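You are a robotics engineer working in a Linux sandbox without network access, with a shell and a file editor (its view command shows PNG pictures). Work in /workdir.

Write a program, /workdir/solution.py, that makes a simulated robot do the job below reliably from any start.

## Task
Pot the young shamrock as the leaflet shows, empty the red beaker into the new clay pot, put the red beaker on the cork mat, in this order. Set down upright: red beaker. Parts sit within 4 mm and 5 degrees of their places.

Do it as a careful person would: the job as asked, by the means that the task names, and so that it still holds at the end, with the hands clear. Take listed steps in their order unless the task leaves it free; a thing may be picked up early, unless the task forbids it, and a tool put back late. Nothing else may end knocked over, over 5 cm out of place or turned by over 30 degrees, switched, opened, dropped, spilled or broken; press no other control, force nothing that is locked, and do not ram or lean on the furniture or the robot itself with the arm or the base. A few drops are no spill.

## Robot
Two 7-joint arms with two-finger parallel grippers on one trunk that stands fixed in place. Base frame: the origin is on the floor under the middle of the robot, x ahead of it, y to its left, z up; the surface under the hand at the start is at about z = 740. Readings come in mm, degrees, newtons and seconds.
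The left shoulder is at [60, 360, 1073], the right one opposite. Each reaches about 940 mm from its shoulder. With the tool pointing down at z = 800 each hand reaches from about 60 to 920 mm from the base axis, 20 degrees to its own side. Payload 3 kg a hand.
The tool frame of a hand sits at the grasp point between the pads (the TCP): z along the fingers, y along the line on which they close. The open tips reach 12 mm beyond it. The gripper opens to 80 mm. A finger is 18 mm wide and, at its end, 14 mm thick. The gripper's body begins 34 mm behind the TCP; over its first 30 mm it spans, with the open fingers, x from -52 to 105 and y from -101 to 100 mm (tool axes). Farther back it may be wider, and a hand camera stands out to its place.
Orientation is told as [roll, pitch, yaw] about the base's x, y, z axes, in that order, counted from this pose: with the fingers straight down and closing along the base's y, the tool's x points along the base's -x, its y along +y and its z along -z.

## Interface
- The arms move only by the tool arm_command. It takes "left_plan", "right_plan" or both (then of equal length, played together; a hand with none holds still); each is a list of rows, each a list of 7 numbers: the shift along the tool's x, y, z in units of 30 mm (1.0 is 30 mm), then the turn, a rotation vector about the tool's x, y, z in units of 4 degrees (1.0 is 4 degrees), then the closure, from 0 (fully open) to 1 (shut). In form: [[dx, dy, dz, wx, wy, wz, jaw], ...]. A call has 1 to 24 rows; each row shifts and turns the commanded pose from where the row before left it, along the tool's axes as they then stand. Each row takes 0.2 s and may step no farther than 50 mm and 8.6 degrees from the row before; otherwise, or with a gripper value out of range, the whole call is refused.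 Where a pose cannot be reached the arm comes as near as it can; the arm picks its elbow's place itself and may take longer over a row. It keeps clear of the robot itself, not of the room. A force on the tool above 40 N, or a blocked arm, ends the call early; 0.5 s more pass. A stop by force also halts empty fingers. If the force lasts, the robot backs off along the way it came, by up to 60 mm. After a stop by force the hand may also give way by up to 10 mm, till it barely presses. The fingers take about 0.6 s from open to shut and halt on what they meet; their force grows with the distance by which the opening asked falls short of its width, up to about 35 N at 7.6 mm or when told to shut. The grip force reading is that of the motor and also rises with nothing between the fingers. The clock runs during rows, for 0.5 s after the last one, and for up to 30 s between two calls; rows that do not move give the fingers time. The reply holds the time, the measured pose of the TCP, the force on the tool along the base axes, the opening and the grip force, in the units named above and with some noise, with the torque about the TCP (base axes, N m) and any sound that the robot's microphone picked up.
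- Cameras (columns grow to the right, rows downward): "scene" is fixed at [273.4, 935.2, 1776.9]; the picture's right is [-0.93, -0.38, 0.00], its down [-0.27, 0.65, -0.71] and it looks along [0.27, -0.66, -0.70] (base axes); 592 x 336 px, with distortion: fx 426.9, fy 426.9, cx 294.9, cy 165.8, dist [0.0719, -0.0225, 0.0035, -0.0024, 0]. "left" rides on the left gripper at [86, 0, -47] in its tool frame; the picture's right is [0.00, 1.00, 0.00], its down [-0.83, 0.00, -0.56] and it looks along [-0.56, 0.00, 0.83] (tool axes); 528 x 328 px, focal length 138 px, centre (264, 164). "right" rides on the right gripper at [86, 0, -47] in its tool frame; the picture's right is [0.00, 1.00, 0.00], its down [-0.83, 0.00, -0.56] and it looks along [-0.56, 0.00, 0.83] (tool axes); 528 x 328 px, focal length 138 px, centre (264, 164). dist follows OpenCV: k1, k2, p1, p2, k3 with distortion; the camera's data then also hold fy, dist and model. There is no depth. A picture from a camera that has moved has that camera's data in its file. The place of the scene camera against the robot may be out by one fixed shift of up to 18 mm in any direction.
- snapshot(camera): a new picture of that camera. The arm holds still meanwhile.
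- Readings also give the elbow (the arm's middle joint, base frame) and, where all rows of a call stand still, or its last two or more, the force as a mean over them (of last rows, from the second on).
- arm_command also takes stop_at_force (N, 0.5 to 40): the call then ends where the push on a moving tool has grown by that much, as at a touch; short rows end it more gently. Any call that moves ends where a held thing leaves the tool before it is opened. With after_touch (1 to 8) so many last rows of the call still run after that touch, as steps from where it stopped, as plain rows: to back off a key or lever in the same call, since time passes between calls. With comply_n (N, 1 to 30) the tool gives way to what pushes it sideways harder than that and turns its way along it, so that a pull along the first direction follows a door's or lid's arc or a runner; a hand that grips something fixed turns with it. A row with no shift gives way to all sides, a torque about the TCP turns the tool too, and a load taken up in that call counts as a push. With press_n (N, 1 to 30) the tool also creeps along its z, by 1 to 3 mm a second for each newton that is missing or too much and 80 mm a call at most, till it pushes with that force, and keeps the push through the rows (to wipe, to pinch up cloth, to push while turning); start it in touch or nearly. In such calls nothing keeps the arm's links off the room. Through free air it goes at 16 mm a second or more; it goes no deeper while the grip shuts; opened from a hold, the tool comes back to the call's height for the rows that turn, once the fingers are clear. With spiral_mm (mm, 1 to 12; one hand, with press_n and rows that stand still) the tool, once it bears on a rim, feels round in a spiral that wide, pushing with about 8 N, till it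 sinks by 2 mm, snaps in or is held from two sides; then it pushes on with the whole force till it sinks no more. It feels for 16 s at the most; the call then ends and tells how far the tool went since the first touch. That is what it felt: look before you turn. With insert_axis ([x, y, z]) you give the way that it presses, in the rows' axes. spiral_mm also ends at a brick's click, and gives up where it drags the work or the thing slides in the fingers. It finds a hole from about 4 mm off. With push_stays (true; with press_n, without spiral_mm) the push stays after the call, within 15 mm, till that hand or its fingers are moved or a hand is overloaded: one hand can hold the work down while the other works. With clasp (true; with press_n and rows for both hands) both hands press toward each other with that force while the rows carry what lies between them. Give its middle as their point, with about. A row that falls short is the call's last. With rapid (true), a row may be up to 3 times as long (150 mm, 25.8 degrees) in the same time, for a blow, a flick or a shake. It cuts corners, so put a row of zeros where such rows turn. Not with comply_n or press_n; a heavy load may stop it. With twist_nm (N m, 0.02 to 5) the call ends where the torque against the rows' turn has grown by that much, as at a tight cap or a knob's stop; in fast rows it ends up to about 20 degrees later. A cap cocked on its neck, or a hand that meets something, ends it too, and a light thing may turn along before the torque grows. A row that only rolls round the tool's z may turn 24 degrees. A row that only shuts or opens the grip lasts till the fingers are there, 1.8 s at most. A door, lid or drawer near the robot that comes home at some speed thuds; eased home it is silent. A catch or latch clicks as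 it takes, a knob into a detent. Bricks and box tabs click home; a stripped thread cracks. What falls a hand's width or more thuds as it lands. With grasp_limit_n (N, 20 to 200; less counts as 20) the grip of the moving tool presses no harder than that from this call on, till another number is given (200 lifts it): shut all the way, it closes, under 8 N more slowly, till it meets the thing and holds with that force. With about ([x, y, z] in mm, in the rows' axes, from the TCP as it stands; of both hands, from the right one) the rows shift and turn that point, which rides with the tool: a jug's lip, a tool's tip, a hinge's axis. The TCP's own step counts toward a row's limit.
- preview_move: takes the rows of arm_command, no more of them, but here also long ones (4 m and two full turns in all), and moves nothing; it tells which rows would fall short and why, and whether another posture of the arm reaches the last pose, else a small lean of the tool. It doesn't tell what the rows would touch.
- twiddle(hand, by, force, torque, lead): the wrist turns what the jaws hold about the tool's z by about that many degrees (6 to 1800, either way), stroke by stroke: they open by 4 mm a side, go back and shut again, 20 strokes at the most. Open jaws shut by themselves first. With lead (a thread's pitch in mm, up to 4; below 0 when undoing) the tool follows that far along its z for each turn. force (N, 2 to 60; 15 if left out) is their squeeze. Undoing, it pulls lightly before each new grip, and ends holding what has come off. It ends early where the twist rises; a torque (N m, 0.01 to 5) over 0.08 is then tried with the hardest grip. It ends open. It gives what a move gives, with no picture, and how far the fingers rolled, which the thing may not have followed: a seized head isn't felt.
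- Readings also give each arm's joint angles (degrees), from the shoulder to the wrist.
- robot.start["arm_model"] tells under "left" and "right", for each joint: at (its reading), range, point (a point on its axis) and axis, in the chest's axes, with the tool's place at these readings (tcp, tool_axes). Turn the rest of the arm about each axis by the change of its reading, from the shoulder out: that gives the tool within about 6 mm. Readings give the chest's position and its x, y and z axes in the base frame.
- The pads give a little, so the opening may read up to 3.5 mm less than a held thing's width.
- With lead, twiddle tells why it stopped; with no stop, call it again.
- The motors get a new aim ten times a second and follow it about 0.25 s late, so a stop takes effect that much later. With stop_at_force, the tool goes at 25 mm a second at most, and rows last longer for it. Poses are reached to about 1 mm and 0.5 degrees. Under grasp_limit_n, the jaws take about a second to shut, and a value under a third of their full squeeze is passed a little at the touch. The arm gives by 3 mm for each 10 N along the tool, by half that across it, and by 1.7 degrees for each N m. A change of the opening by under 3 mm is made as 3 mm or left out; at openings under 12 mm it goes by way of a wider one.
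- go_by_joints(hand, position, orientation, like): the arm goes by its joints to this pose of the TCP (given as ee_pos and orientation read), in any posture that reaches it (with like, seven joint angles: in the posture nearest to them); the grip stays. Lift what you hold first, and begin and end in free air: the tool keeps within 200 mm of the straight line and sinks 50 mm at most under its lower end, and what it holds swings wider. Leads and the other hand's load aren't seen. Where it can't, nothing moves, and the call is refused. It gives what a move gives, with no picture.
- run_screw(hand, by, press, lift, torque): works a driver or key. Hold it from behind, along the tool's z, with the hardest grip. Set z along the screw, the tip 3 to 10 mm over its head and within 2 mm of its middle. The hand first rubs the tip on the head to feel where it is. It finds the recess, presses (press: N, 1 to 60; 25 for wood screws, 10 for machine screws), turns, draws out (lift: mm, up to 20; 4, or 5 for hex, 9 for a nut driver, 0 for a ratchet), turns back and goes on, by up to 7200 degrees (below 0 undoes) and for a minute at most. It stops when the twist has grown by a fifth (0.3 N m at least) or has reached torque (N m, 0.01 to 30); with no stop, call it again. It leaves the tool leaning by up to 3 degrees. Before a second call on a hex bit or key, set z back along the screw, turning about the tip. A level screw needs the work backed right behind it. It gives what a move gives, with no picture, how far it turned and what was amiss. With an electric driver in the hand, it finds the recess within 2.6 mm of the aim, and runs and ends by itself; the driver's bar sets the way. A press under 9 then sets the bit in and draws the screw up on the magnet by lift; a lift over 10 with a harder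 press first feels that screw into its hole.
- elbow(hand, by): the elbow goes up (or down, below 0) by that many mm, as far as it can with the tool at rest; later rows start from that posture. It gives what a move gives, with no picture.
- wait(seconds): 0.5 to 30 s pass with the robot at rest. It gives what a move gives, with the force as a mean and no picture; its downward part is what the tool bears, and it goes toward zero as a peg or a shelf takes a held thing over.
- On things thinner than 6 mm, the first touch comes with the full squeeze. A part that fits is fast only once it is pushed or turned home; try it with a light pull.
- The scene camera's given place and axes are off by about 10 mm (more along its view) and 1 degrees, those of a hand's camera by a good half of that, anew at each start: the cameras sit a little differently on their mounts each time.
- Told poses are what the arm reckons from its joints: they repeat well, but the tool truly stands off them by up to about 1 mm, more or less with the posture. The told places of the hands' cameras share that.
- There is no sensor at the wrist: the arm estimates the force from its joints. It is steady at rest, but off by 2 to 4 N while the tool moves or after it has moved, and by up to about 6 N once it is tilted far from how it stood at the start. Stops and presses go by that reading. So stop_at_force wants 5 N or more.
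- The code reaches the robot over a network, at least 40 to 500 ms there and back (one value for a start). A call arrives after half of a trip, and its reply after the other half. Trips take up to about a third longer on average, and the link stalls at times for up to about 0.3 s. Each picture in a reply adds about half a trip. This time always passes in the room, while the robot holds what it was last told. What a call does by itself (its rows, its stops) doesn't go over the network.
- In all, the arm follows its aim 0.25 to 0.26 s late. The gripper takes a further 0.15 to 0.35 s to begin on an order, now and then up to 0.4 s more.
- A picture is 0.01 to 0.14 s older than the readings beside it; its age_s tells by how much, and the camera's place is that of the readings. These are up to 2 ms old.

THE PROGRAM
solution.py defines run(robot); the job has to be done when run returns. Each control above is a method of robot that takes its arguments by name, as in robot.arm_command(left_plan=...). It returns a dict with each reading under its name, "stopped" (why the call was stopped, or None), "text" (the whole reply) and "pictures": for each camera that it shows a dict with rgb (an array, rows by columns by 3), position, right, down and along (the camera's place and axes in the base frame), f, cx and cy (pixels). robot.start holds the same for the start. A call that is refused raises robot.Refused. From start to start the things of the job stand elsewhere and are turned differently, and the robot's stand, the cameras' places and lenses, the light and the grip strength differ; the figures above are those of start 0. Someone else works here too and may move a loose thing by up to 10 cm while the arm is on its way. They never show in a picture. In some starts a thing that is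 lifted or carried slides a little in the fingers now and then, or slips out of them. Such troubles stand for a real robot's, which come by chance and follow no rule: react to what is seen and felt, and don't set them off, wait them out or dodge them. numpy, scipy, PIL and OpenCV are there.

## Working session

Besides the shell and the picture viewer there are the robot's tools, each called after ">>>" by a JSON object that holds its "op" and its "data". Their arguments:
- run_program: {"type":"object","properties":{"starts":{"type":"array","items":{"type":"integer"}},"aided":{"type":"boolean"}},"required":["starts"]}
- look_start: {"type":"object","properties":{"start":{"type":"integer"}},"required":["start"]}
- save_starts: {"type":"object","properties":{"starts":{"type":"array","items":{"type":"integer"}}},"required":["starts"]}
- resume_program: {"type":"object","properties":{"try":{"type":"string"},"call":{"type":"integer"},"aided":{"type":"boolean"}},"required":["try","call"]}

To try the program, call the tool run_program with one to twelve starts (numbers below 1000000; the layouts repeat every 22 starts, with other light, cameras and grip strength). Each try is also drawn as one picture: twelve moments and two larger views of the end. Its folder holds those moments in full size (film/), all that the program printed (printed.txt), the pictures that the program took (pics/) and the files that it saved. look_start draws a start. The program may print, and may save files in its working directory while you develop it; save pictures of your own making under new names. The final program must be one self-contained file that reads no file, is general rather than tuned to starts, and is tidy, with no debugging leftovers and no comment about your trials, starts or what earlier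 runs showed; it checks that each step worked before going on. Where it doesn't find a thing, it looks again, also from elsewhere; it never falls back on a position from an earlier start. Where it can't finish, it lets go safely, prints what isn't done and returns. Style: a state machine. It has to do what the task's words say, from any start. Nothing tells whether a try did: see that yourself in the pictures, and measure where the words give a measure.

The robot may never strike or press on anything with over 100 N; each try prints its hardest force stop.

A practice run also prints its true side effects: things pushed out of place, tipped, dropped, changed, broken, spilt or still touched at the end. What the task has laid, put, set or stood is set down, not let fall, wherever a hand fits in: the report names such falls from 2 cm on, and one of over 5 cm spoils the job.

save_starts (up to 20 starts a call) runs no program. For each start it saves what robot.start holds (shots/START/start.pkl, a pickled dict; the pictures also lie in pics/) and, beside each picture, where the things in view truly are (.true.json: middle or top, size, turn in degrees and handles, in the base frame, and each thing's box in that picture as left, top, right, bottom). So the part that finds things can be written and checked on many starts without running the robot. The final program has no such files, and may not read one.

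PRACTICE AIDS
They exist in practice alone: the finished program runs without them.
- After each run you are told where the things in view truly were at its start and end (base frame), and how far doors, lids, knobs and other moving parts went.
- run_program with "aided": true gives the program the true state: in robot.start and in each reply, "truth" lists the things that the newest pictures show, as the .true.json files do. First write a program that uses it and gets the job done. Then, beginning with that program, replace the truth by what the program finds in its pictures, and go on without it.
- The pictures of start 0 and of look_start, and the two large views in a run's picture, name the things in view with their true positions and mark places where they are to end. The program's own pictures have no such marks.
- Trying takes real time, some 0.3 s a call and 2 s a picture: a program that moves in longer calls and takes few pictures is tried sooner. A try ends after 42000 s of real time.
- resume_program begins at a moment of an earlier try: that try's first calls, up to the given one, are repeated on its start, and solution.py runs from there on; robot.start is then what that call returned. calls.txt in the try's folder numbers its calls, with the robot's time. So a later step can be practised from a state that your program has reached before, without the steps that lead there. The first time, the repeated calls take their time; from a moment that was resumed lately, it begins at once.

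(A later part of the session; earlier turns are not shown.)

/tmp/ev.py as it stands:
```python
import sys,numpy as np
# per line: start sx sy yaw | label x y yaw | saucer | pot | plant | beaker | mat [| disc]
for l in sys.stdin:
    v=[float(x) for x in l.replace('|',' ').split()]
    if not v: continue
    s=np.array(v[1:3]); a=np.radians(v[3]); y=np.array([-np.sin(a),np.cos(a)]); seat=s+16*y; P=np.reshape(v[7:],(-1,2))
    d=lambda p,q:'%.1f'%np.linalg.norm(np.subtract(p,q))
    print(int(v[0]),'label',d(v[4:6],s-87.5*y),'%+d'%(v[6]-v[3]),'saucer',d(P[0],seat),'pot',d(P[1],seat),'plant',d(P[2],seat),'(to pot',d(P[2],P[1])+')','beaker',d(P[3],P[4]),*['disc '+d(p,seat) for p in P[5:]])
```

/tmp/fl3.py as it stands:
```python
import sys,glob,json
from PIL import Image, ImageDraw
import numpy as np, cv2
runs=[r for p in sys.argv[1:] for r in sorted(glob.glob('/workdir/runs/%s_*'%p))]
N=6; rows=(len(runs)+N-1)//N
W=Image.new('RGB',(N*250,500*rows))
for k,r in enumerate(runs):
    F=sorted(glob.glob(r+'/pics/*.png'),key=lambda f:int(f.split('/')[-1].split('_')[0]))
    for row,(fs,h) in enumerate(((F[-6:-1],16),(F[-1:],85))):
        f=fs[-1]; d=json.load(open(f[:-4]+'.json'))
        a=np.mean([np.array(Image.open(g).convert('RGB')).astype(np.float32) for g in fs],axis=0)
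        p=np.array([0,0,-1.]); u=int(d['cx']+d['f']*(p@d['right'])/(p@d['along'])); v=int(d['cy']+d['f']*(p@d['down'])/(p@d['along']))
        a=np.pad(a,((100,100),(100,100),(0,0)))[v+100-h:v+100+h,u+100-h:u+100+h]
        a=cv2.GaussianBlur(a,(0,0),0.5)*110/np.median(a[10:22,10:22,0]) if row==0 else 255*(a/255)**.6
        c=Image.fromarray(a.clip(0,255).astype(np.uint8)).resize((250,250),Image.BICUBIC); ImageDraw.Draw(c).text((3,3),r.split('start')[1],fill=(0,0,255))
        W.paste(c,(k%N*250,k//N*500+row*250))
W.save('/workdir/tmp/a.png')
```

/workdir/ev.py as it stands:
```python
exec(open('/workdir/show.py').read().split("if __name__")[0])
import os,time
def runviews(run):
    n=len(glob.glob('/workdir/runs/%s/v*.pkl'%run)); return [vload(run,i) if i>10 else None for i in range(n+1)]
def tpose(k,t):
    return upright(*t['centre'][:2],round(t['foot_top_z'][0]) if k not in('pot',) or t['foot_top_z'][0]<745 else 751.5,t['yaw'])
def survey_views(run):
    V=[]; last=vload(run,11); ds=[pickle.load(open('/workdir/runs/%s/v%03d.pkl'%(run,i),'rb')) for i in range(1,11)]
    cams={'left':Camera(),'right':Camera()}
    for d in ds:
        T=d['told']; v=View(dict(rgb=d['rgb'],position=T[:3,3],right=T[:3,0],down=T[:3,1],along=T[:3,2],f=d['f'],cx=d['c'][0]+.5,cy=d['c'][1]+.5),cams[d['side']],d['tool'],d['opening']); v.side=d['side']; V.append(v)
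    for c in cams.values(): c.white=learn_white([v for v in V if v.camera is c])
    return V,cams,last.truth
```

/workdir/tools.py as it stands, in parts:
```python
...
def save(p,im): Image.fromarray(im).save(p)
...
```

>>> {"op": "run_program", "data": {"starts": [1112,1113,1114,1115,1116,1117,1118,1119,1120,1121]}}

```text
start 1112: the program ran to its end; ended at 874 s after 446 calls; force stops 0; side effects: none; picture: runs/206_start1112/film.png
truly, at the start (base frame, mm): wooden pot stand middle [731.0, 28.0, 750.0], turned 70.0 degrees; yellow name label middle [681.0, -157.0, 769.0], turned -85.0 degrees; glazed saucer middle [685.0, 309.0, 753.0], turned -176.0 degrees; new clay pot middle [851.0, 290.0, 783.0], turned 89.0 degrees; drainage disc middle [594.0, 445.0, 746.0], turned -104.0 degrees; coir disc middle [731.0, 514.0, 747.0], turned -168.0 degrees; young shamrock middle [795.0, -197.0, 763.0], turned -58.0 degrees; red beaker middle [770.0, -323.0, 810.0], turned 75.0 degrees; cork mat top [619.0, -321.0, 745.0], turned 61.0 degrees; fourth young leaf tuft middle [768.0, -194.0, 836.0], turned to 0.0 degrees (shut -45.0, open 60.0); third young leaf tuft middle [788.0, -172.0, 838.0], turned to 0.0 degrees (shut -45.0, open 60.0); fifth young leaf tuft middle [784.0, -222.0, 834.0], turned to 0.0 degrees (shut -45.0, open 60.0); second young leaf tuft middle [818.0, -182.0, 834.0], turned to 0.0 degrees (shut -45.0, open 60.0); first young leaf tuft middle [817.0, -216.0, 830.0], turned to 0.0 degrees (shut -45.0, open 60.0); little label block middle [681.0, -157.0, 750.0], turned -85.0 degrees
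truly, at the end (base frame, mm): wooden pot stand middle [687.0, 28.0, 750.0], turned 57.0 degrees; yellow name label middle [760.0, -19.0, 769.0], turned 57.0 degrees; glazed saucer middle [674.0, 37.0, 759.0], turned 151.0 degrees; new clay pot middle [674.0, 35.0, 795.0], turned 39.0 degrees; coir disc middle [676.0, 37.0, 777.0], turned 153.0 degrees; young shamrock middle [676.0, 38.0, 807.0], turned -4.0 degrees; red beaker middle [620.0, -321.0, 816.0], turned 62.0 degrees; cork mat top [619.0, -321.0, 745.0], turned 61.0 degrees
truly, parts that move: fourth young leaf tuft turns from -45 (shut) to 60 (open) degrees: 0 at the start, -13.5 to 0 on the way, -0.6 at the end; third young leaf tuft turns from -45 (shut) to 60 (open) degrees: 0 at the start, 0 to 1.7 on the way, 0.6 at the end; fifth young leaf tuft turns from -45 (shut) to 60 (open) degrees: 0 at the start, 0 to 0 on the way, 0 at the end; second young leaf tuft turns from -45 (shut) to 60 (open) degrees: 0 at the start, -21 to 0 on the way, -0.6 at the end; first young leaf tuft turns from -45 (shut) to 60 (open) degrees: 0 at the start, 0 to 0 on the way, -0 at the end

start 1113: the program ran to its end; ended at 897 s after 420 calls; force stops 0; side effects: none; picture: runs/206_start1113/film.png
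truly, at the start (base frame, mm): wooden pot stand middle [805.0, -172.0, 750.0], turned -81.0 degrees; yellow name label middle [606.0, -288.0, 769.0], turned -100.0 degrees; glazed saucer middle [623.0, 104.0, 753.0], turned -31.0 degrees; new clay pot middle [827.0, 35.0, 783.0], turned -6.0 degrees; drainage disc middle [653.0, 277.0, 746.0], turned 17.0 degrees; coir disc middle [869.0, 288.0, 747.0], turned 35.0 degrees; young shamrock middle [762.0, -368.0, 763.0], turned -156.0 degrees; red beaker middle [850.0, -505.0, 810.0], turned 160.0 degrees; cork mat top [710.0, -528.0, 745.0], turned -115.0 degrees; fifth young leaf tuft middle [739.0, -353.0, 834.0], turned to 0.0 degrees (shut -45.0, open 60.0); first young leaf tuft middle [739.0, -386.0, 830.0], turned to 0.0 degrees (shut -45.0, open 60.0); little label block middle [606.0, -288.0, 750.0], turned -100.0 degrees; fourth young leaf tuft middle [768.0, -342.0, 836.0], turned to 0.0 degrees (shut -45.0, open 60.0)
truly, at the end (base frame, mm): wooden pot stand middle [805.0, -172.0, 750.0], turned -81.0 degrees; yellow name label middle [719.0, -185.0, 769.0], turned -81.0 degrees; glazed saucer middle [822.0, -170.0, 759.0], turned -51.0 degrees; new clay pot middle [823.0, -169.0, 795.0], turned -29.0 degrees; coir disc middle [822.0, -168.0, 777.0], turned -54.0 degrees; young shamrock middle [821.0, -170.0, 807.0], turned -131.0 degrees; red beaker middle [710.0, -528.0, 816.0], turned 126.0 degrees; cork mat top [710.0, -528.0, 745.0], turned -115.0 degrees
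truly, parts that move: fifth young leaf tuft turns from -45 (shut) to 60 (open) degrees: 0 at the start, -39.2 to 0 on the way, -0.5 at the end; first young leaf tuft turns from -45 (shut) to 60 (open) degrees: 0 at the start, -0.7 to 0.4 on the way, -0.7 at the end; fourth young leaf tuft turns from -45 (shut) to 60 (open) degrees: 0 at the start, 0 to 0.1 on the way, 0 at the end; third young leaf tuft turns from -45 (shut) to 60 (open) degrees: 0 at the start, -0.1 to 0 on the way, -0.1 at the end; second young leaf tuft turns from -45 (shut) to 60 (open) degrees: 0 at the start, -19.4 to 0 on the way, -0.6 at the end

start 1114: the program ran to its end; ended at 692 s after 407 calls; force stops 0; side effects: none; picture: runs/206_start1114/film.png
truly, at the start (base frame, mm): wooden pot stand middle [766.0, -48.0, 750.0], turned -84.0 degrees; yellow name label middle [688.0, -228.0, 769.0], turned -119.0 degrees; glazed saucer middle [612.0, 168.0, 753.0], turned -167.0 degrees; new clay pot middle [809.0, 149.0, 783.0], turned -88.0 degrees; drainage disc middle [611.0, 332.0, 746.0], turned 127.0 degrees; coir disc middle [835.0, 313.0, 747.0], turned 22.0 degrees; young shamrock middle [822.0, -199.0, 763.0], turned 78.0 degrees; red beaker middle [800.0, -322.0, 810.0], turned 32.0 degrees; cork mat top [642.0, -393.0, 745.0], turned -178.0 degrees
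truly, at the end (base frame, mm): wooden pot stand middle [766.0, -48.0, 750.0], turned -84.0 degrees; yellow name label middle [679.0, -57.0, 769.0], turned -84.0 degrees; glazed saucer middle [782.0, -45.0, 759.0], turned -175.0 degrees; new clay pot middle [782.0, -46.0, 795.0], turned -96.0 degrees; young shamrock middle [782.0, -48.0, 807.0], turned 94.0 degrees; red beaker middle [643.0, -394.0, 816.0], turned -11.0 degrees; cork mat top [642.0, -393.0, 745.0], turned -178.0 degrees; cork mat middle [642.0, -393.0, 743.0], turned -178.0 degrees
truly, parts that move: first young leaf tuft turns from -45 (shut) to 60 (open) degrees: 0 at the start, 0 to 0.2 on the way, 0.2 at the end; second young leaf tuft turns from -45 (shut) to 60 (open) degrees: 0 at the start, -21.2 to 0 on the way, -0.6 at the end; fifth young leaf tuft turns from -45 (shut) to 60 (open) degrees: 0 at the start, -0.7 to 0 on the way, -0.7 at the end; third young leaf tuft turns from -45 (shut) to 60 (open) degrees: 0 at the start, -0.4 to 0 on the way, -0.4 at the end; fourth young leaf tuft turns from -45 (shut) to 60 (open) degrees: 0 at the start, -11.9 to 0 on the way, -0.6 at the end

start 1115: the program ran to its end; ended at 1016 s after 493 calls; force stops 0; side effects: none; picture: runs/206_start1115/film.png
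truly, at the start (base frame, mm): wooden pot stand middle [812.0, -82.0, 750.0], turned -110.0 degrees; yellow name label middle [609.0, -144.0, 769.0], turned -70.0 degrees; glazed saucer middle [604.0, 166.0, 753.0], turned 111.0 degrees; new clay pot middle [829.0, 148.0, 783.0], turned -73.0 degrees; drainage disc middle [755.0, 321.0, 746.0], turned 152.0 degrees; coir disc middle [630.0, 384.0, 747.0], turned 109.0 degrees; young shamrock middle [803.0, -316.0, 763.0], turned 89.0 degrees; red beaker middle [762.0, -401.0, 810.0], turned 75.0 degrees; cork mat top [651.0, -374.0, 745.0], turned -86.0 degrees; second young leaf tuft middle [775.0, -316.0, 834.0], turned to 0.0 degrees (shut -45.0, open 60.0); little label block middle [609.0, -144.0, 750.0], turned -70.0 degrees
truly, at the end (base frame, mm): wooden pot stand middle [785.0, -97.0, 750.0], turned -110.0 degrees; yellow name label middle [704.0, -68.0, 769.0], turned -110.0 degrees; glazed saucer middle [801.0, -104.0, 759.0], turned 94.0 degrees; new clay pot middle [801.0, -104.0, 795.0], turned -78.0 degrees; young shamrock middle [802.0, -101.0, 807.0], turned 122.0 degrees; red beaker middle [651.0, -374.0, 816.0], turned 38.0 degrees; cork mat top [651.0, -374.0, 745.0], turned -86.0 degrees; cork mat middle [651.0, -374.0, 743.0], turned -86.0 degrees
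truly, parts that move: second young leaf tuft turns from -45 (shut) to 60 (open) degrees: 0 at the start, -18.2 to 0 on the way, -0.6 at the end; first young leaf tuft turns from -45 (shut) to 60 (open) degrees: 0 at the start, -4.2 to 0 on the way, -0.6 at the end; fifth young leaf tuft turns from -45 (shut) to 60 (open) degrees: 0 at the start, -28.2 to 0 on the way, -0.5 at the end; third young leaf tuft turns from -45 (shut) to 60 (open) degrees: 0 at the start, 0 to 0 on the way, 0 at the end; fourth young leaf tuft turns from -45 (shut) to 60 (open) degrees: 0 at the start, 0 to 0 on the way, -0 at the end

start 1116: the program ran to its end; ended at 1571 s after 778 calls; force stops 0; side effects: none; picture: runs/206_start1116/film.png
truly, at the start (base frame, mm): wooden pot stand middle [788.0, -122.0, 750.0], turned -96.0 degrees; yellow name label middle [641.0, -301.0, 769.0], turned -118.0 degrees; glazed saucer middle [627.0, 153.0, 753.0], turned 59.0 degrees; new clay pot middle [835.0, 89.0, 783.0], turned -17.0 degrees; drainage disc middle [599.0, 312.0, 746.0], turned -96.0 degrees; coir disc middle [852.0, 261.0, 747.0], turned -57.0 degrees; young shamrock middle [611.0, -178.0, 763.0], turned -173.0 degrees; red beaker middle [862.0, -295.0, 810.0], turned -178.0 degrees; cork mat top [736.0, -461.0, 745.0], turned -151.0 degrees; second young leaf tuft middle [615.0, -205.0, 834.0], turned to 0.0 degrees (shut -45.0, open 60.0); first young leaf tuft middle [584.0, -189.0, 830.0], turned to 0.0 degrees (shut -45.0, open 60.0); third young leaf tuft middle [637.0, -182.0, 838.0], turned to 0.0 degrees (shut -45.0, open 60.0); fifth young leaf tuft middle [593.0, -157.0, 834.0], turned to 0.0 degrees (shut -45.0, open 60.0); fourth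 young leaf tuft middle [625.0, -155.0, 836.0], turned to 0.0 degrees (shut -45.0, open 60.0); little label block middle [641.0, -301.0, 750.0], turned -118.0 degrees
truly, at the end (base frame, mm): wooden pot stand middle [788.0, -122.0, 750.0], turned -96.0 degrees; yellow name label middle [701.0, -111.0, 769.0], turned 83.0 degrees; glazed saucer middle [804.0, -124.0, 759.0], turned 39.0 degrees; new clay pot middle [805.0, -123.0, 795.0], turned -25.0 degrees; young shamrock middle [805.0, -122.0, 807.0], turned 127.0 degrees; red beaker middle [737.0, -460.0, 816.0], turned 39.0 degrees; cork mat top [736.0, -460.0, 745.0], turned -151.0 degrees
truly, parts that move: second young leaf tuft turns from -45 (shut) to 60 (open) degrees: 0 at the start, -20.3 to 0 on the way, -0.6 at the end; first young leaf tuft turns from -45 (shut) to 60 (open) degrees: 0 at the start, -3.3 to 2.1 on the way, -0.6 at the end; third young leaf tuft turns from -45 (shut) to 60 (open) degrees: 0 at the start, -0.1 to 0.1 on the way, 0 at the end; fifth young leaf tuft turns from -45 (shut) to 60 (open) degrees: 0 at the start, -33.8 to 0 on the way, -0.5 at the end; fourth young leaf tuft turns from -45 (shut) to 60 (open) degrees: 0 at the start, -0.3 to 0.2 on the way, -0 at the end

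start 1117: the program ran to its end; ended at 669 s after 407 calls; force stops 0; side effects: none; picture: runs/206_start1117/film.png
truly, at the start (base frame, mm): wooden pot stand middle [769.0, -22.0, 750.0], turned -91.0 degrees; yellow name label middle [627.0, -185.0, 769.0], turned -111.0 degrees; glazed saucer middle [648.0, 228.0, 753.0], turned -1.0 degrees; new clay pot middle [867.0, 312.0, 783.0], turned 83.0 degrees; drainage disc middle [642.0, 467.0, 746.0], turned -122.0 degrees; coir disc middle [774.0, 154.0, 747.0], turned -65.0 degrees; young shamrock middle [823.0, -156.0, 763.0], turned -2.0 degrees; red beaker middle [572.0, -20.0, 810.0], turned -14.0 degrees; cork mat top [729.0, -317.0, 745.0], turned 125.0 degrees; third young leaf tuft middle [799.0, -148.0, 838.0], turned to 0.0 degrees (shut -45.0, open 60.0); little label block middle [627.0, -185.0, 750.0], turned -111.0 degrees; fourth young leaf tuft middle [807.0, -177.0, 836.0], turned to 0.0 degrees (shut -45.0, open 60.0); second young leaf tuft middle [824.0, -128.0, 834.0], turned to 0.0 degrees (shut -45.0, open 60.0); fifth young leaf tuft middle [838.0, -179.0, 834.0], turned to 0.0 degrees (shut -45.0, open 60.0)
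truly, at the end (base frame, mm): wooden pot stand middle [769.0, -22.0, 750.0], turned -91.0 degrees; yellow name label middle [681.0, -20.0, 769.0], turned -92.0 degrees; glazed saucer middle [786.0, -21.0, 759.0], turned -34.0 degrees; new clay pot middle [785.0, -21.0, 795.0], turned 65.0 degrees; young shamrock middle [786.0, -20.0, 807.0], turned -2.0 degrees; red beaker middle [731.0, -317.0, 816.0], turned -37.0 degrees; cork mat top [729.0, -318.0, 745.0], turned 125.0 degrees
truly, parts that move: third young leaf tuft turns from -45 (shut) to 60 (open) degrees: 0 at the start, -0.5 to 0 on the way, -0.1 at the end; fourth young leaf tuft turns from -45 (shut) to 60 (open) degrees: 0 at the start, -11.9 to 0 on the way, -0.6 at the end; second young leaf tuft turns from -45 (shut) to 60 (open) degrees: 0 at the start, -21.1 to 0 on the way, -0.6 at the end; fifth young leaf tuft turns from -45 (shut) to 60 (open) degrees: 0 at the start, 0 to 0 on the way, 0 at the end; first young leaf tuft turns from -45 (shut) to 60 (open) degrees: 0 at the start, 0 to 0 on the way, -0 at the end

start 1118: the program ran to its end; ended at 913 s after 503 calls; force stops 0; side effects: none; picture: runs/206_start1118/film.png
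truly, at the start (base frame, mm): wooden pot stand middle [814.0, -247.0, 750.0], turned -133.0 degrees; yellow name label middle [640.0, -245.0, 769.0], turned -90.0 degrees; glazed saucer middle [633.0, 99.0, 753.0], turned -139.0 degrees; new clay pot middle [841.0, 67.0, 783.0], turned 111.0 degrees; drainage disc middle [771.0, 415.0, 746.0], turned -7.0 degrees; coir disc middle [633.0, 260.0, 747.0], turned 78.0 degrees; young shamrock middle [563.0, -259.0, 763.0], turned -8.0 degrees; red beaker middle [588.0, -88.0, 810.0], turned -42.0 degrees; cork mat top [605.0, -371.0, 745.0], turned -87.0 degrees; third young leaf tuft middle [540.0, -249.0, 838.0], turned to 0.0 degrees (shut -45.0, open 60.0); fourth young leaf tuft middle [545.0, -278.0, 836.0], turned to 0.0 degrees (shut -45.0, open 60.0); second young leaf tuft middle [566.0, -232.0, 834.0], turned to 0.0 degrees (shut -45.0, open 60.0); fifth young leaf tuft middle [576.0, -284.0, 834.0], turned to 0.0 degrees (shut -45.0, open 60.0); first young leaf tuft middle [592.0, -255.0, 830.0], turned to 0.0 degrees (shut -45.0, open 60.0); little label block middle [640.0, -245.0, 750.0], turned -90.0 degrees; cork mat middle [605.0, -371.0, 743.0], turned -87.0 degrees
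truly, at the end (base frame, mm): wooden pot stand middle [814.0, -247.0, 750.0], turned -133.0 degrees; yellow name label middle [750.0, -187.0, 769.0], turned -132.0 degrees; glazed saucer middle [825.0, -257.0, 759.0], turned -146.0 degrees; new clay pot middle [826.0, -258.0, 795.0], turned 127.0 degrees; drainage disc middle [826.0, -257.0, 765.0], turned -85.0 degrees; young shamrock middle [826.0, -258.0, 807.0], turned -97.0 degrees; red beaker middle [606.0, -370.0, 816.0], turned -63.0 degrees; cork mat top [605.0, -371.0, 745.0], turned -87.0 degrees; cork mat middle [605.0, -371.0, 743.0], turned -87.0 degrees
truly, parts that move: third young leaf tuft turns from -45 (shut) to 60 (open) degrees: 0 at the start, 0 to 0.3 on the way, 0.1 at the end; fourth young leaf tuft turns from -45 (shut) to 60 (open) degrees: 0 at the start, -0.7 to 0 on the way, -0.1 at the end; second young leaf tuft turns from -45 (shut) to 60 (open) degrees: 0 at the start, -18.5 to 0.8 on the way, -0.6 at the end; fifth young leaf tuft turns from -45 (shut) to 60 (open) degrees: 0 at the start, -30 to 0 on the way, -0.1 at the end; first young leaf tuft turns from -45 (shut) to 60 (open) degrees: 0 at the start, -4.9 to 0 on the way, -0.7 at the end

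start 1119: the program ran to its end; ended at 813 s after 467 calls; force stops 0; side effects: none; picture: runs/206_start1119/film.png
truly, at the start (base frame, mm): wooden pot stand middle [766.0, 30.0, 750.0], turned -2.0 degrees; yellow name label middle [616.0, -68.0, 769.0], turned -73.0 degrees; glazed saucer middle [581.0, 285.0, 753.0], turned -114.0 degrees; new clay pot middle [802.0, 271.0, 783.0], turned -66.0 degrees; drainage disc middle [566.0, 469.0, 746.0], turned 144.0 degrees; coir disc middle [919.0, 421.0, 747.0], turned 4.0 degrees; young shamrock middle [877.0, -241.0, 763.0], turned 70.0 degrees; red beaker middle [754.0, -204.0, 810.0], turned -40.0 degrees; cork mat top [777.0, -384.0, 745.0], turned -10.0 degrees; second young leaf tuft middle [851.0, -232.0, 834.0], turned to 0.0 degrees (shut -45.0, open 60.0); third young leaf tuft middle [861.0, -262.0, 838.0], turned to 0.0 degrees (shut -45.0, open 60.0); first young leaf tuft middle [879.0, -212.0, 830.0], turned to 0.0 degrees (shut -45.0, open 60.0); fourth young leaf tuft middle [891.0, -263.0, 836.0], turned to 0.0 degrees (shut -45.0, open 60.0); fifth young leaf tuft middle [903.0, -234.0, 834.0], turned to 0.0 degrees (shut -45.0, open 60.0); little label block middle [616.0, -68.0, 750.0], turned -73.0 degrees; cork mat middle [777.0, -384.0, 743.0], turned -10.0 degrees
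truly, at the end (base frame, mm): wooden pot stand middle [766.0, 30.0, 750.0], turned -2.0 degrees; yellow name label middle [763.0, -56.0, 769.0], turned -2.0 degrees; glazed saucer middle [768.0, 44.0, 759.0], turned -146.0 degrees; new clay pot middle [768.0, 46.0, 795.0], turned -82.0 degrees; young shamrock middle [769.0, 45.0, 807.0], turned 90.0 degrees; red beaker middle [779.0, -385.0, 816.0], turned -51.0 degrees; cork mat top [778.0, -384.0, 745.0], turned -10.0 degrees
truly, parts that move: second young leaf tuft turns from -45 (shut) to 60 (open) degrees: 0 at the start, -21.2 to 0 on the way, -0.6 at the end; third young leaf tuft turns from -45 (shut) to 60 (open) degrees: 0 at the start, -0.7 to 0 on the way, -0.7 at the end; first young leaf tuft turns from -45 (shut) to 60 (open) degrees: 0 at the start, 0 to 0 on the way, 0 at the end; fourth young leaf tuft turns from -45 (shut) to 60 (open) degrees: 0 at the start, -12.1 to 0 on the way, -0.6 at the end; fifth young leaf tuft turns from -45 (shut) to 60 (open) degrees: 0 at the start, 0 to 0 on the way, -0 at the end

start 1120: the program ran to its end; ended at 848 s after 450 calls; force stops 0; side effects: none; picture: runs/206_start1120/film.png
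truly, at the start (base frame, mm): wooden pot stand middle [770.0, 21.0, 750.0], turned 105.0 degrees; yellow name label middle [630.0, -148.0, 769.0], turned -67.0 degrees; glazed saucer middle [631.0, 238.0, 753.0], turned 103.0 degrees; new clay pot middle [842.0, 262.0, 783.0], turned -101.0 degrees; drainage disc middle [567.0, 405.0, 746.0], turned 18.0 degrees; coir disc middle [696.0, 391.0, 747.0], turned -16.0 degrees; young shamrock middle [827.0, -150.0, 763.0], turned 113.0 degrees; red beaker middle [718.0, -236.0, 810.0], turned 0.0 degrees; cork mat top [608.0, -316.0, 745.0], turned -79.0 degrees; little label block middle [630.0, -148.0, 750.0], turned -67.0 degrees; second young leaf tuft middle [801.0, -162.0, 834.0], turned to 0.0 degrees (shut -45.0, open 60.0); first young leaf tuft middle [808.0, -127.0, 830.0], turned to 0.0 degrees (shut -45.0, open 60.0); cork mat middle [608.0, -316.0, 743.0], turned -79.0 degrees; third young leaf tuft middle [829.0, -176.0, 838.0], turned to 0.0 degrees (shut -45.0, open 60.0); fifth young leaf tuft middle [841.0, -128.0, 834.0], turned to 0.0 degrees (shut -45.0, open 60.0); fourth young leaf tuft middle [853.0, -157.0, 836.0], turned to 0.0 degrees (shut -45.0, open 60.0)
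truly, at the end (base frame, mm): wooden pot stand middle [732.0, 44.0, 750.0], turned 131.0 degrees; yellow name label middle [798.0, 101.0, 769.0], turned 131.0 degrees; glazed saucer middle [722.0, 33.0, 759.0], turned 75.0 degrees; new clay pot middle [721.0, 33.0, 795.0], turned -120.0 degrees; young shamrock middle [723.0, 36.0, 807.0], turned 123.0 degrees; red beaker middle [610.0, -318.0, 816.0], turned -70.0 degrees; cork mat top [608.0, -316.0, 745.0], turned -79.0 degrees; cork mat middle [608.0, -316.0, 743.0], turned -79.0 degrees
truly, parts that move: second young leaf tuft turns from -45 (shut) to 60 (open) degrees: 0 at the start, -19.7 to 0 on the way, -0.6 at the end; first young leaf tuft turns from -45 (shut) to 60 (open) degrees: 0 at the start, -5.1 to 0 on the way, -0.4 at the end; third young leaf tuft turns from -45 (shut) to 60 (open) degrees: 0 at the start, 0 to 0.1 on the way, 0.1 at the end; fifth young leaf tuft turns from -45 (shut) to 60 (open) degrees: 0 at the start, -31.7 to 0 on the way, -0.6 at the end; fourth young leaf tuft turns from -45 (shut) to 60 (open) degrees: 0 at the start, 0 to 0.1 on the way, 0 at the end

start 1121: the program ran to its end; ended at 839 s after 472 calls; force stops 0; side effects: none; picture: runs/206_start1121/film.png
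truly, at the start (base frame, mm): wooden pot stand middle [764.0, -71.0, 750.0], turned -89.0 degrees; yellow name label middle [631.0, -218.0, 769.0], turned -63.0 degrees; glazed saucer middle [657.0, 156.0, 753.0], turned -86.0 degrees; new clay pot middle [839.0, 196.0, 783.0], turned -105.0 degrees; drainage disc middle [592.0, 296.0, 746.0], turned 154.0 degrees; coir disc middle [905.0, 375.0, 747.0], turned -97.0 degrees; young shamrock middle [779.0, -325.0, 763.0], turned -88.0 degrees; red beaker middle [744.0, -236.0, 810.0], turned -176.0 degrees; cork mat top [597.0, -356.0, 745.0], turned 6.0 degrees; fourth young leaf tuft middle [757.0, -310.0, 836.0], turned to 0.0 degrees (shut -45.0, open 60.0); fifth young leaf tuft middle [757.0, -341.0, 834.0], turned to 0.0 degrees (shut -45.0, open 60.0); third young leaf tuft middle [786.0, -300.0, 838.0], turned to 0.0 degrees (shut -45.0, open 60.0); first young leaf tuft middle [788.0, -353.0, 830.0], turned to 0.0 degrees (shut -45.0, open 60.0)
truly, at the end (base frame, mm): wooden pot stand middle [764.0, -71.0, 750.0], turned -89.0 degrees; yellow name label middle [676.0, -72.0, 769.0], turned -89.0 degrees; glazed saucer middle [779.0, -72.0, 759.0], turned -114.0 degrees; new clay pot middle [779.0, -70.0, 795.0], turned -121.0 degrees; young shamrock middle [781.0, -71.0, 807.0], turned -137.0 degrees; red beaker middle [598.0, -356.0, 816.0], turned 41.0 degrees; cork mat top [597.0, -356.0, 745.0], turned 6.0 degrees; cork mat middle [597.0, -356.0, 743.0], turned 6.0 degrees
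truly, parts that move: fourth young leaf tuft turns from -45 (shut) to 60 (open) degrees: 0 at the start, -0.1 to 0 on the way, -0.1 at the end; fifth young leaf tuft turns from -45 (shut) to 60 (open) degrees: 0 at the start, -36.3 to 0 on the way, -0.5 at the end; third young leaf tuft turns from -45 (shut) to 60 (open) degrees: 0 at the start, 0 to 0.1 on the way, 0.1 at the end; first young leaf tuft turns from -45 (shut) to 60 (open) degrees: 0 at the start, -0.8 to 1.8 on the way, -0.5 at the end; second young leaf tuft turns from -45 (shut) to 60 (open) degrees: 0 at the start, -18.7 to 0 on the way, -0.6 at the end
```

```bash
cd /workdir; python3 /tmp/ev.py <<'E'
1112 687 28 57 760 -19 57 674 37 674 35 676 38 620 -321 619 -321 676 37
1113 805 -172 -81 719 -185 -81 822 -170 823 -169 821 -170 710 -528 710 -528 822 -168
1114 766 -48 -84 679 -57 -84 782 -45 782 -46 782 -48 643 -394 642 -393
1115 785 -97 -110 704 -68 -110 801 -104 801 -104 802 -101 651 -374 651 -374
1116 788 -122 -96 701 -111 83 804 -124 805 -123 805 -122 737 -460 736 -460
1117 769 -22 -91 681 -20 -92 786 -21 785 -21 786 -20 731 -317 729 -318
1118 814 -247 -133 750 -187 -132 825 -257 826 -258 826 -258 606 -370 605 -371 826 -257
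1119 766 30 -2 763 -56 -2 768 44 768 46 769 45 779 -385 778 -384
1120 732 44 131 798 101 131 722 33 721 33 723 36 610 -318 608 -316
1121 764 -71 -89 676 -72 -89 779 -72 779 -70 781 -71 598 -356 597 -356
E
wc -c runs/206_*/printed.txt; python3 /tmp/fl3.py 206; grep -n -i "label" src/*.py | cut -c1-190
```

```text
1112 label 0.8 +0 saucer 0.5 pot 1.8 plant 2.7 (to pot 3.6) beaker 1.0 disc 2.4
1113 label 0.8 +0 saucer 1.3 pot 2.3 plant 0.5 (to pot 2.2) beaker 0.0 disc 1.9
1114 label 0.1 +0 saucer 1.3 pot 0.3 plant 1.7 (to pot 2.0) beaker 1.4
1115 label 1.5 +0 saucer 1.8 pot 1.8 plant 2.5 (to pot 3.2) beaker 0.0
1116 label 1.9 +179 saucer 0.3 pot 1.3 plant 2.0 (to pot 1.0) beaker 1.0
1117 label 0.7 -1 saucer 1.6 pot 1.3 plant 2.5 (to pot 1.4) beaker 2.2
1118 label 0.3 +1 saucer 1.2 pot 0.3 plant 0.3 (to pot 0.0) beaker 1.4 disc 1.0
1119 label 1.4 +0 saucer 2.5 pot 1.4 plant 2.6 (to pot 1.4) beaker 1.4
1120 label 0.4 +0 saucer 2.1 pot 1.2 plant 4.0 (to pot 3.6) beaker 2.8
1121 label 0.7 +0 saucer 1.6 pot 1.2 plant 1.0 (to pot 2.2) beaker 1.0
0 runs/206_start1112/printed.txt
0 runs/206_start1113/printed.txt
0 runs/206_start1114/printed.txt
0 runs/206_start1115/printed.txt
0 runs/206_start1116/printed.txt
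0 runs/206_start1117/printed.txt
0 runs/206_start1118/printed.txt
0 runs/206_start1119/printed.txt
0 runs/206_start1120/printed.txt
0 runs/206_start1121/printed.txt
0 total
src/00_head.py:3:The leaflet's order is: saucer into the stand, pot, drainage disc, coir disc, shamrock, and the label into its slot.
src/10_shapes.py:70:    "label": Boxes(((-27.7, 27.7), (-2, 2), (14, 43.4)), ((-7, 7), (-2, 2), (0, 14))),
src/10_shapes.py:78:# The places of the parts in the stand's frame, and how far the label's foot is above that of its block.
src/10_shapes.py:83:SEATS["label"] = frame(SLOT - UP * 14)
src/10_shapes.py:84:LABEL_RISE = 7.0
src/10_shapes.py:87:LYING = {"shamrock": frame((0, -60, 23), turning((-77, 0, 0))), "label": frame((0, -22, 2), turning((-90, 0, 0)))}
src/30_eyes.py:18:    "label": ((71, 92), (0.45, 9.0), ANY),
src/30_eyes.py:38:    "label": ([("label", 22), ("label", 40)], range(-180, 0, 8)),
src/30_eyes.py:378:def fit_label(views, world, place):
src/30_eyes.py:379:    """The pose of the label where it lies or leans near a place."""
src/30_eyes.py:381:        return fit(views, world.moved("label", pose), {"label": (20, 20, 20, play, 20, play)}, FAR)["label"]
src/30_eyes.py:384:    middle = frame(points[share(views, "label", points, 25).argmax()])
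src/30_eyes.py:385:    flat, leant = (max((fitted(middle @ upright(yaw=yaw) @ LYING["label"], play) for yaw in range(0, 360, 30)),
src/30_eyes.py:388:    gap = world.distance(apply(result.pose, SHAPES["label"].skin)).min()
src/40_planner.py:37:    """A pinch across the lying label, with the fingertips almost on the ground."""
src/40_planner.py:40:    return Grip(inverse(LYING["label"]) @ frame((0, y, height), axes), cost)
src/40_planner.py:56:    "label": Handling([Grip(frame(UP * height, leaning(90, lean)), cost)
src/40_planner.py:73:# Only the first grip on a fallen label can stand it in its block; the others serve to lay it elsewhere.
src/40_planner.py:74:RAISING = HANDLING["label"]._replace(gap=64, widths=(40, 57), grips=[edge_grip(18, -90, 50, 0)] + [
src/40_planner.py:109:    return RAISING if name == "label" and toppled(name, world) else HANDLING[name]
src/40_planner.py:117:    """The poses that a thing may be said to have: a round one has many, and the faces of a fallen label are alike."""
src/40_planner.py:135:    """The goals of pushing a disc in the pot to its seat with the label's stem, which gets deeper than a finger."""
src/40_planner.py:331:    """The goals of setting a thing down on any of a few free spots; the label stands only in its block."""
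src/40_planner.py:332:    if name == "label":
src/40_planner.py:333:        return spins(shifted(world["block"], UP * LABEL_RISE), 180 if either_way else 360)[:, None]
src/40_planner.py:403:    """Whether, with the stand in this pose, a disc can be nudged any way, the label put in and the soil poured."""
src/40_planner.py:408:    done = assembled(world, stand).without("beaker").moved("label", world["label"])
src/40_planner.py:410:    return (easy("label", (stand @ SEATS["label"])[None, None], done)
src/40_planner.py:411:            and all(easy("label", nudgings("drainage disc", shifted(disc, 4 * heading(azimuth)), disc),
src/50_job.py:3:STEPS = ("saucer", "pot", "drainage disc", "coir disc", "shamrock", "label", "soil", "soil", "beaker")
src/50_job.py:7:           "coir disc": ["stand", "pot"], "shamrock": ["stand", "pot"], "label": ["stand"], "soil": [], "beaker": []}
src/50_job.py:11:AIMS = {"saucer": 2.0, "pot": 2.2, "drainage disc": 2.5, "coir disc": 2.2, "shamrock": 2.0, "label": 2.5, "beaker": 2.4}
src/50_job.py:22:TALL = ("saucer", "pot", "shamrock", "label", "beaker")
src/50_job.py:27:# Where the label's stem feels for its slot, along and across it.
src/50_job.py:176:        bearers = BEARERS[self.todo[0]] if self.asides is None else ["block"] * (name == "label")
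src/50_job.py:190:                uses = {"label": self.nudge, "pot": self.dump, "beaker": self.pour}
src/50_job.py:221:        """Lower the label's stem behind a disc, push, and draw back the same way."""
src/50_job.py:274:        aim = self.feel_for_slot(tool) if name == "label" and not lying else tool
src/50_job.py:328:        below = seat if step in ("saucer", "label") else self.world[STEPS[STEPS.index(step) - 1]]
src/50_job.py:352:            return "label", nudgings(step, self.world[step], self.seat())
src/50_job.py:366:        loose = [thing for thing in reversed(self.todo) if thing not in ("soil", "label")]
src/50_job.py:409:            pose = shifted(pose, UP * LABEL_RISE * (name == "label" and base == TABLE))
src/50_job.py:425:        if name == "label" and (name not in self.world or apart(self.world[name], self.world["block"])[0] < 10):
src/50_job.py:427:            self.world["block"] = shifted(pose, UP * -LABEL_RISE)
src/50_job.py:459:        for view in self.look_from(eye - 130 * across * (name == "label"), foot):
src/50_job.py:509:        fitter = {"shamrock": fit_toppled, "label": fit_label}.get(name, partial(fit_fallen, name))
src/50_job.py:533:        # The label may be seen at so flat an angle that only a clear slide tells more than the grip does.
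src/50_job.py:534:        if result.support > SURE and (name != "label" or apart(result.pose, view.load[name])[0] > 3):
src/50_job.py:579:        """Dab the label's stem round its slot. The tool's goal, moved over to where the stem went in; or None."""
```

View /workdir/tmp/a.png

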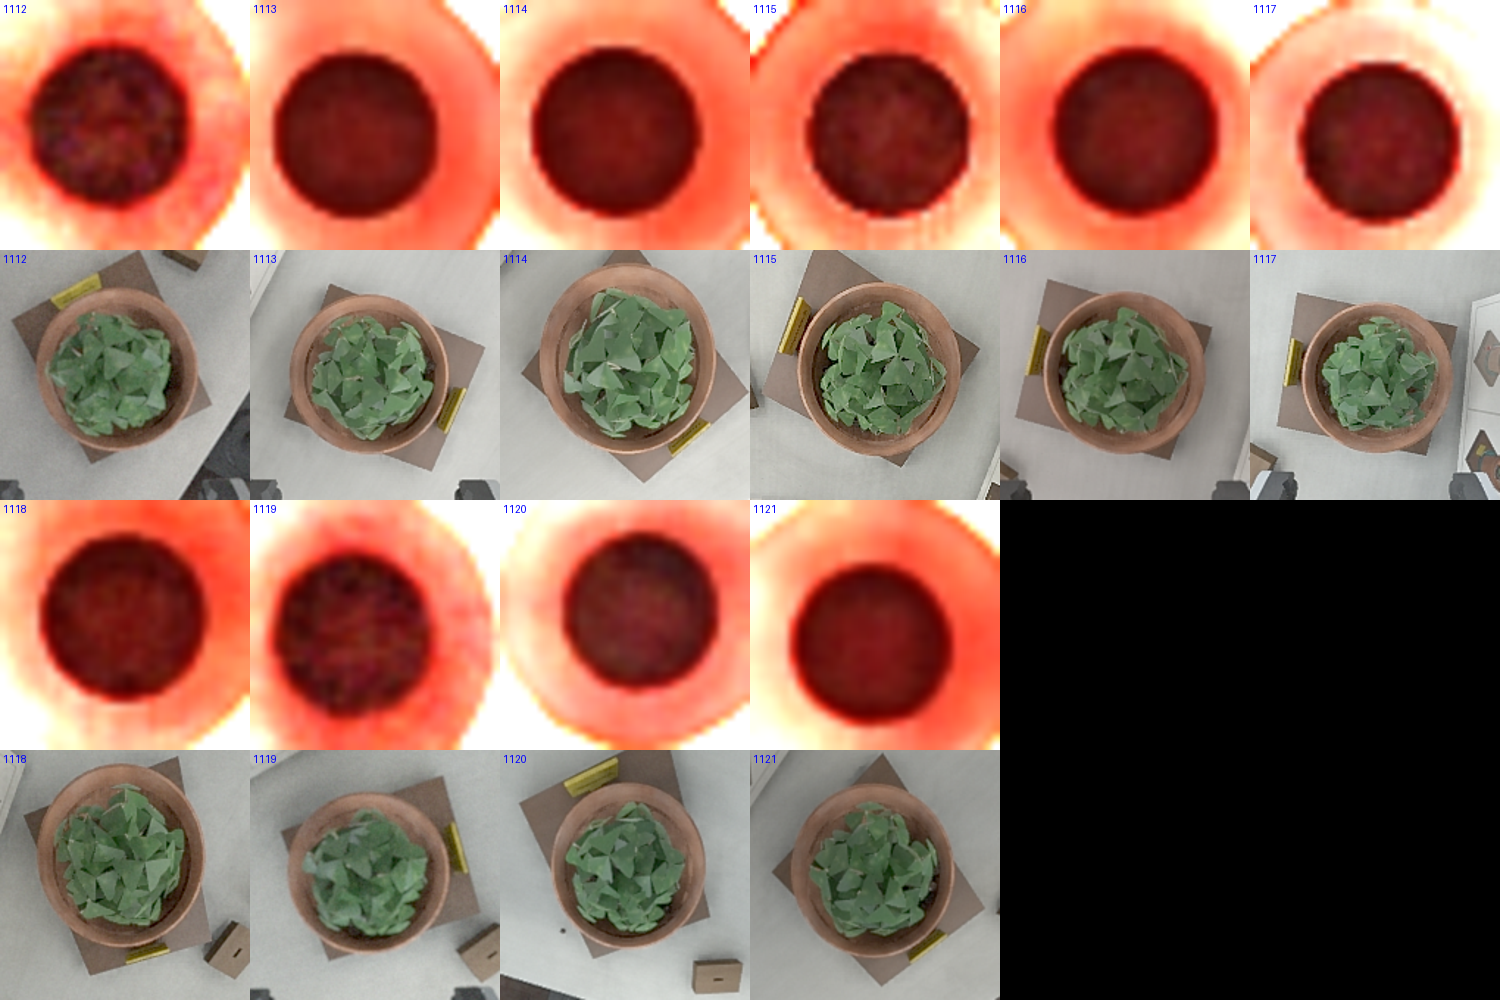

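View /workdir/runs/206_start1116/film.png

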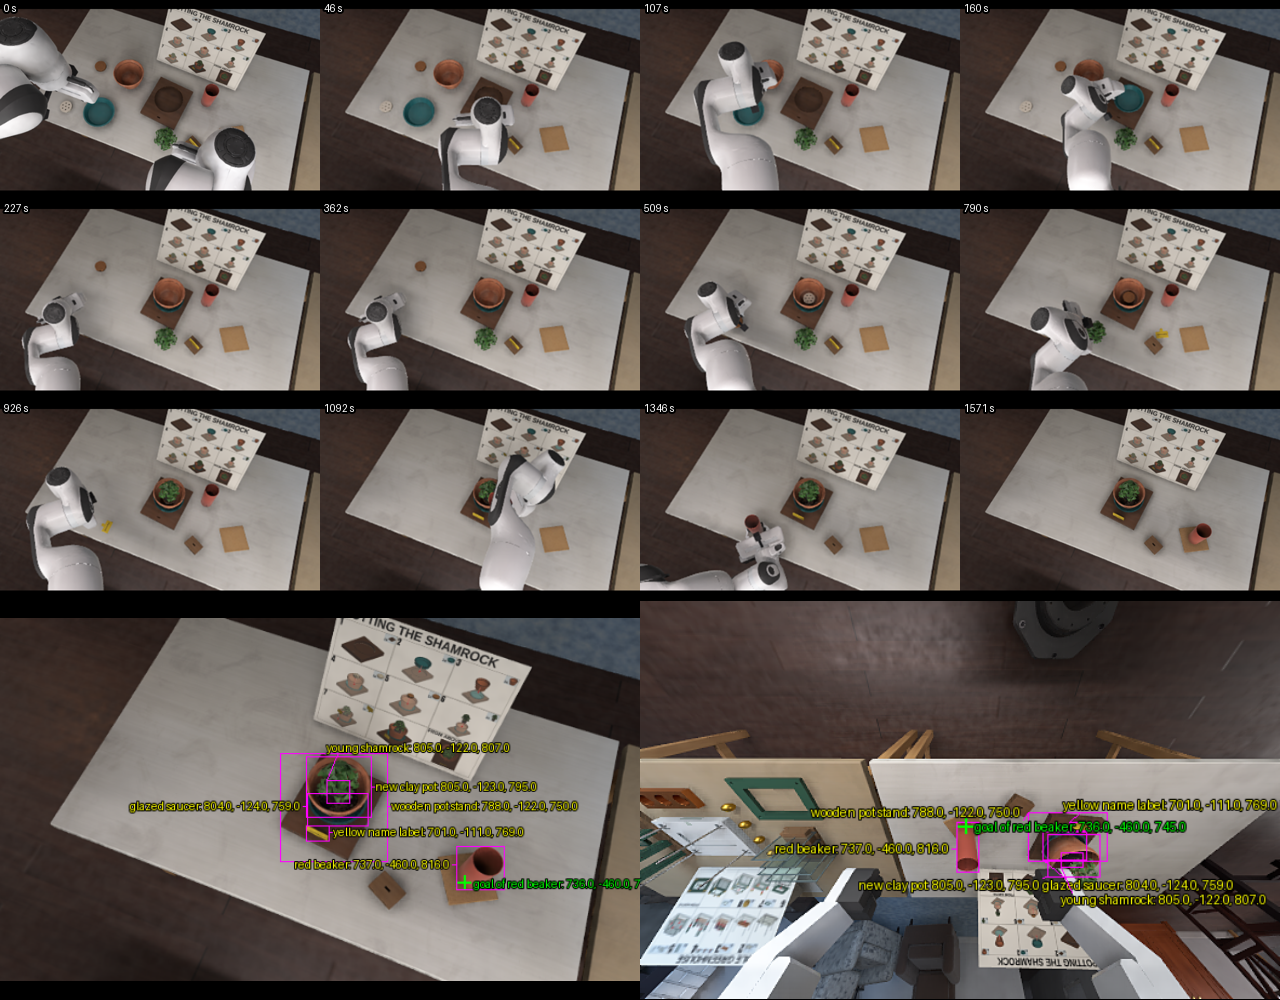

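```bash
cd /workdir && cat > /tmp/mr.py <<'E'
import glob,sys,json
from PIL import Image, ImageDraw
r=sys.argv[1]; lo,hi=int(sys.argv[2]),int(sys.argv[3]); st=int(sys.argv[4]) if len(sys.argv)>4 else 1
num=lambda f:int(f.split('/')[-1].split('_')[0])
F=[f for f in sorted(glob.glob(r+'/pics/*.png'),key=num) if lo<=num(f)<=hi][::st]
N=6; w,h=264,164
W=Image.new('RGB',(N*w,h*((len(F)+N-1)//N)))
for k,f in enumerate(F):
    c=Image.open(f).convert('RGB').resize((w,h)); ImageDraw.Draw(c).text((3,3),f.split('/')[-1][:-4],fill=(255,0,255))
    W.paste(c,(k%N*w,k//N*h))
W.save('/workdir/tmp/b.png'); print(len(F))
E
awk '$2>500 && $2<800' runs/206_start1116/calls.txt | sed -n '1p;$p'; ls runs/206_start1116/pics/*.png | wc -l; python3 /tmp/mr.py runs/206_start1116 290 460
```

```text
218 500.4 s snapshot
373 799.8 s arm_command
259
53
```

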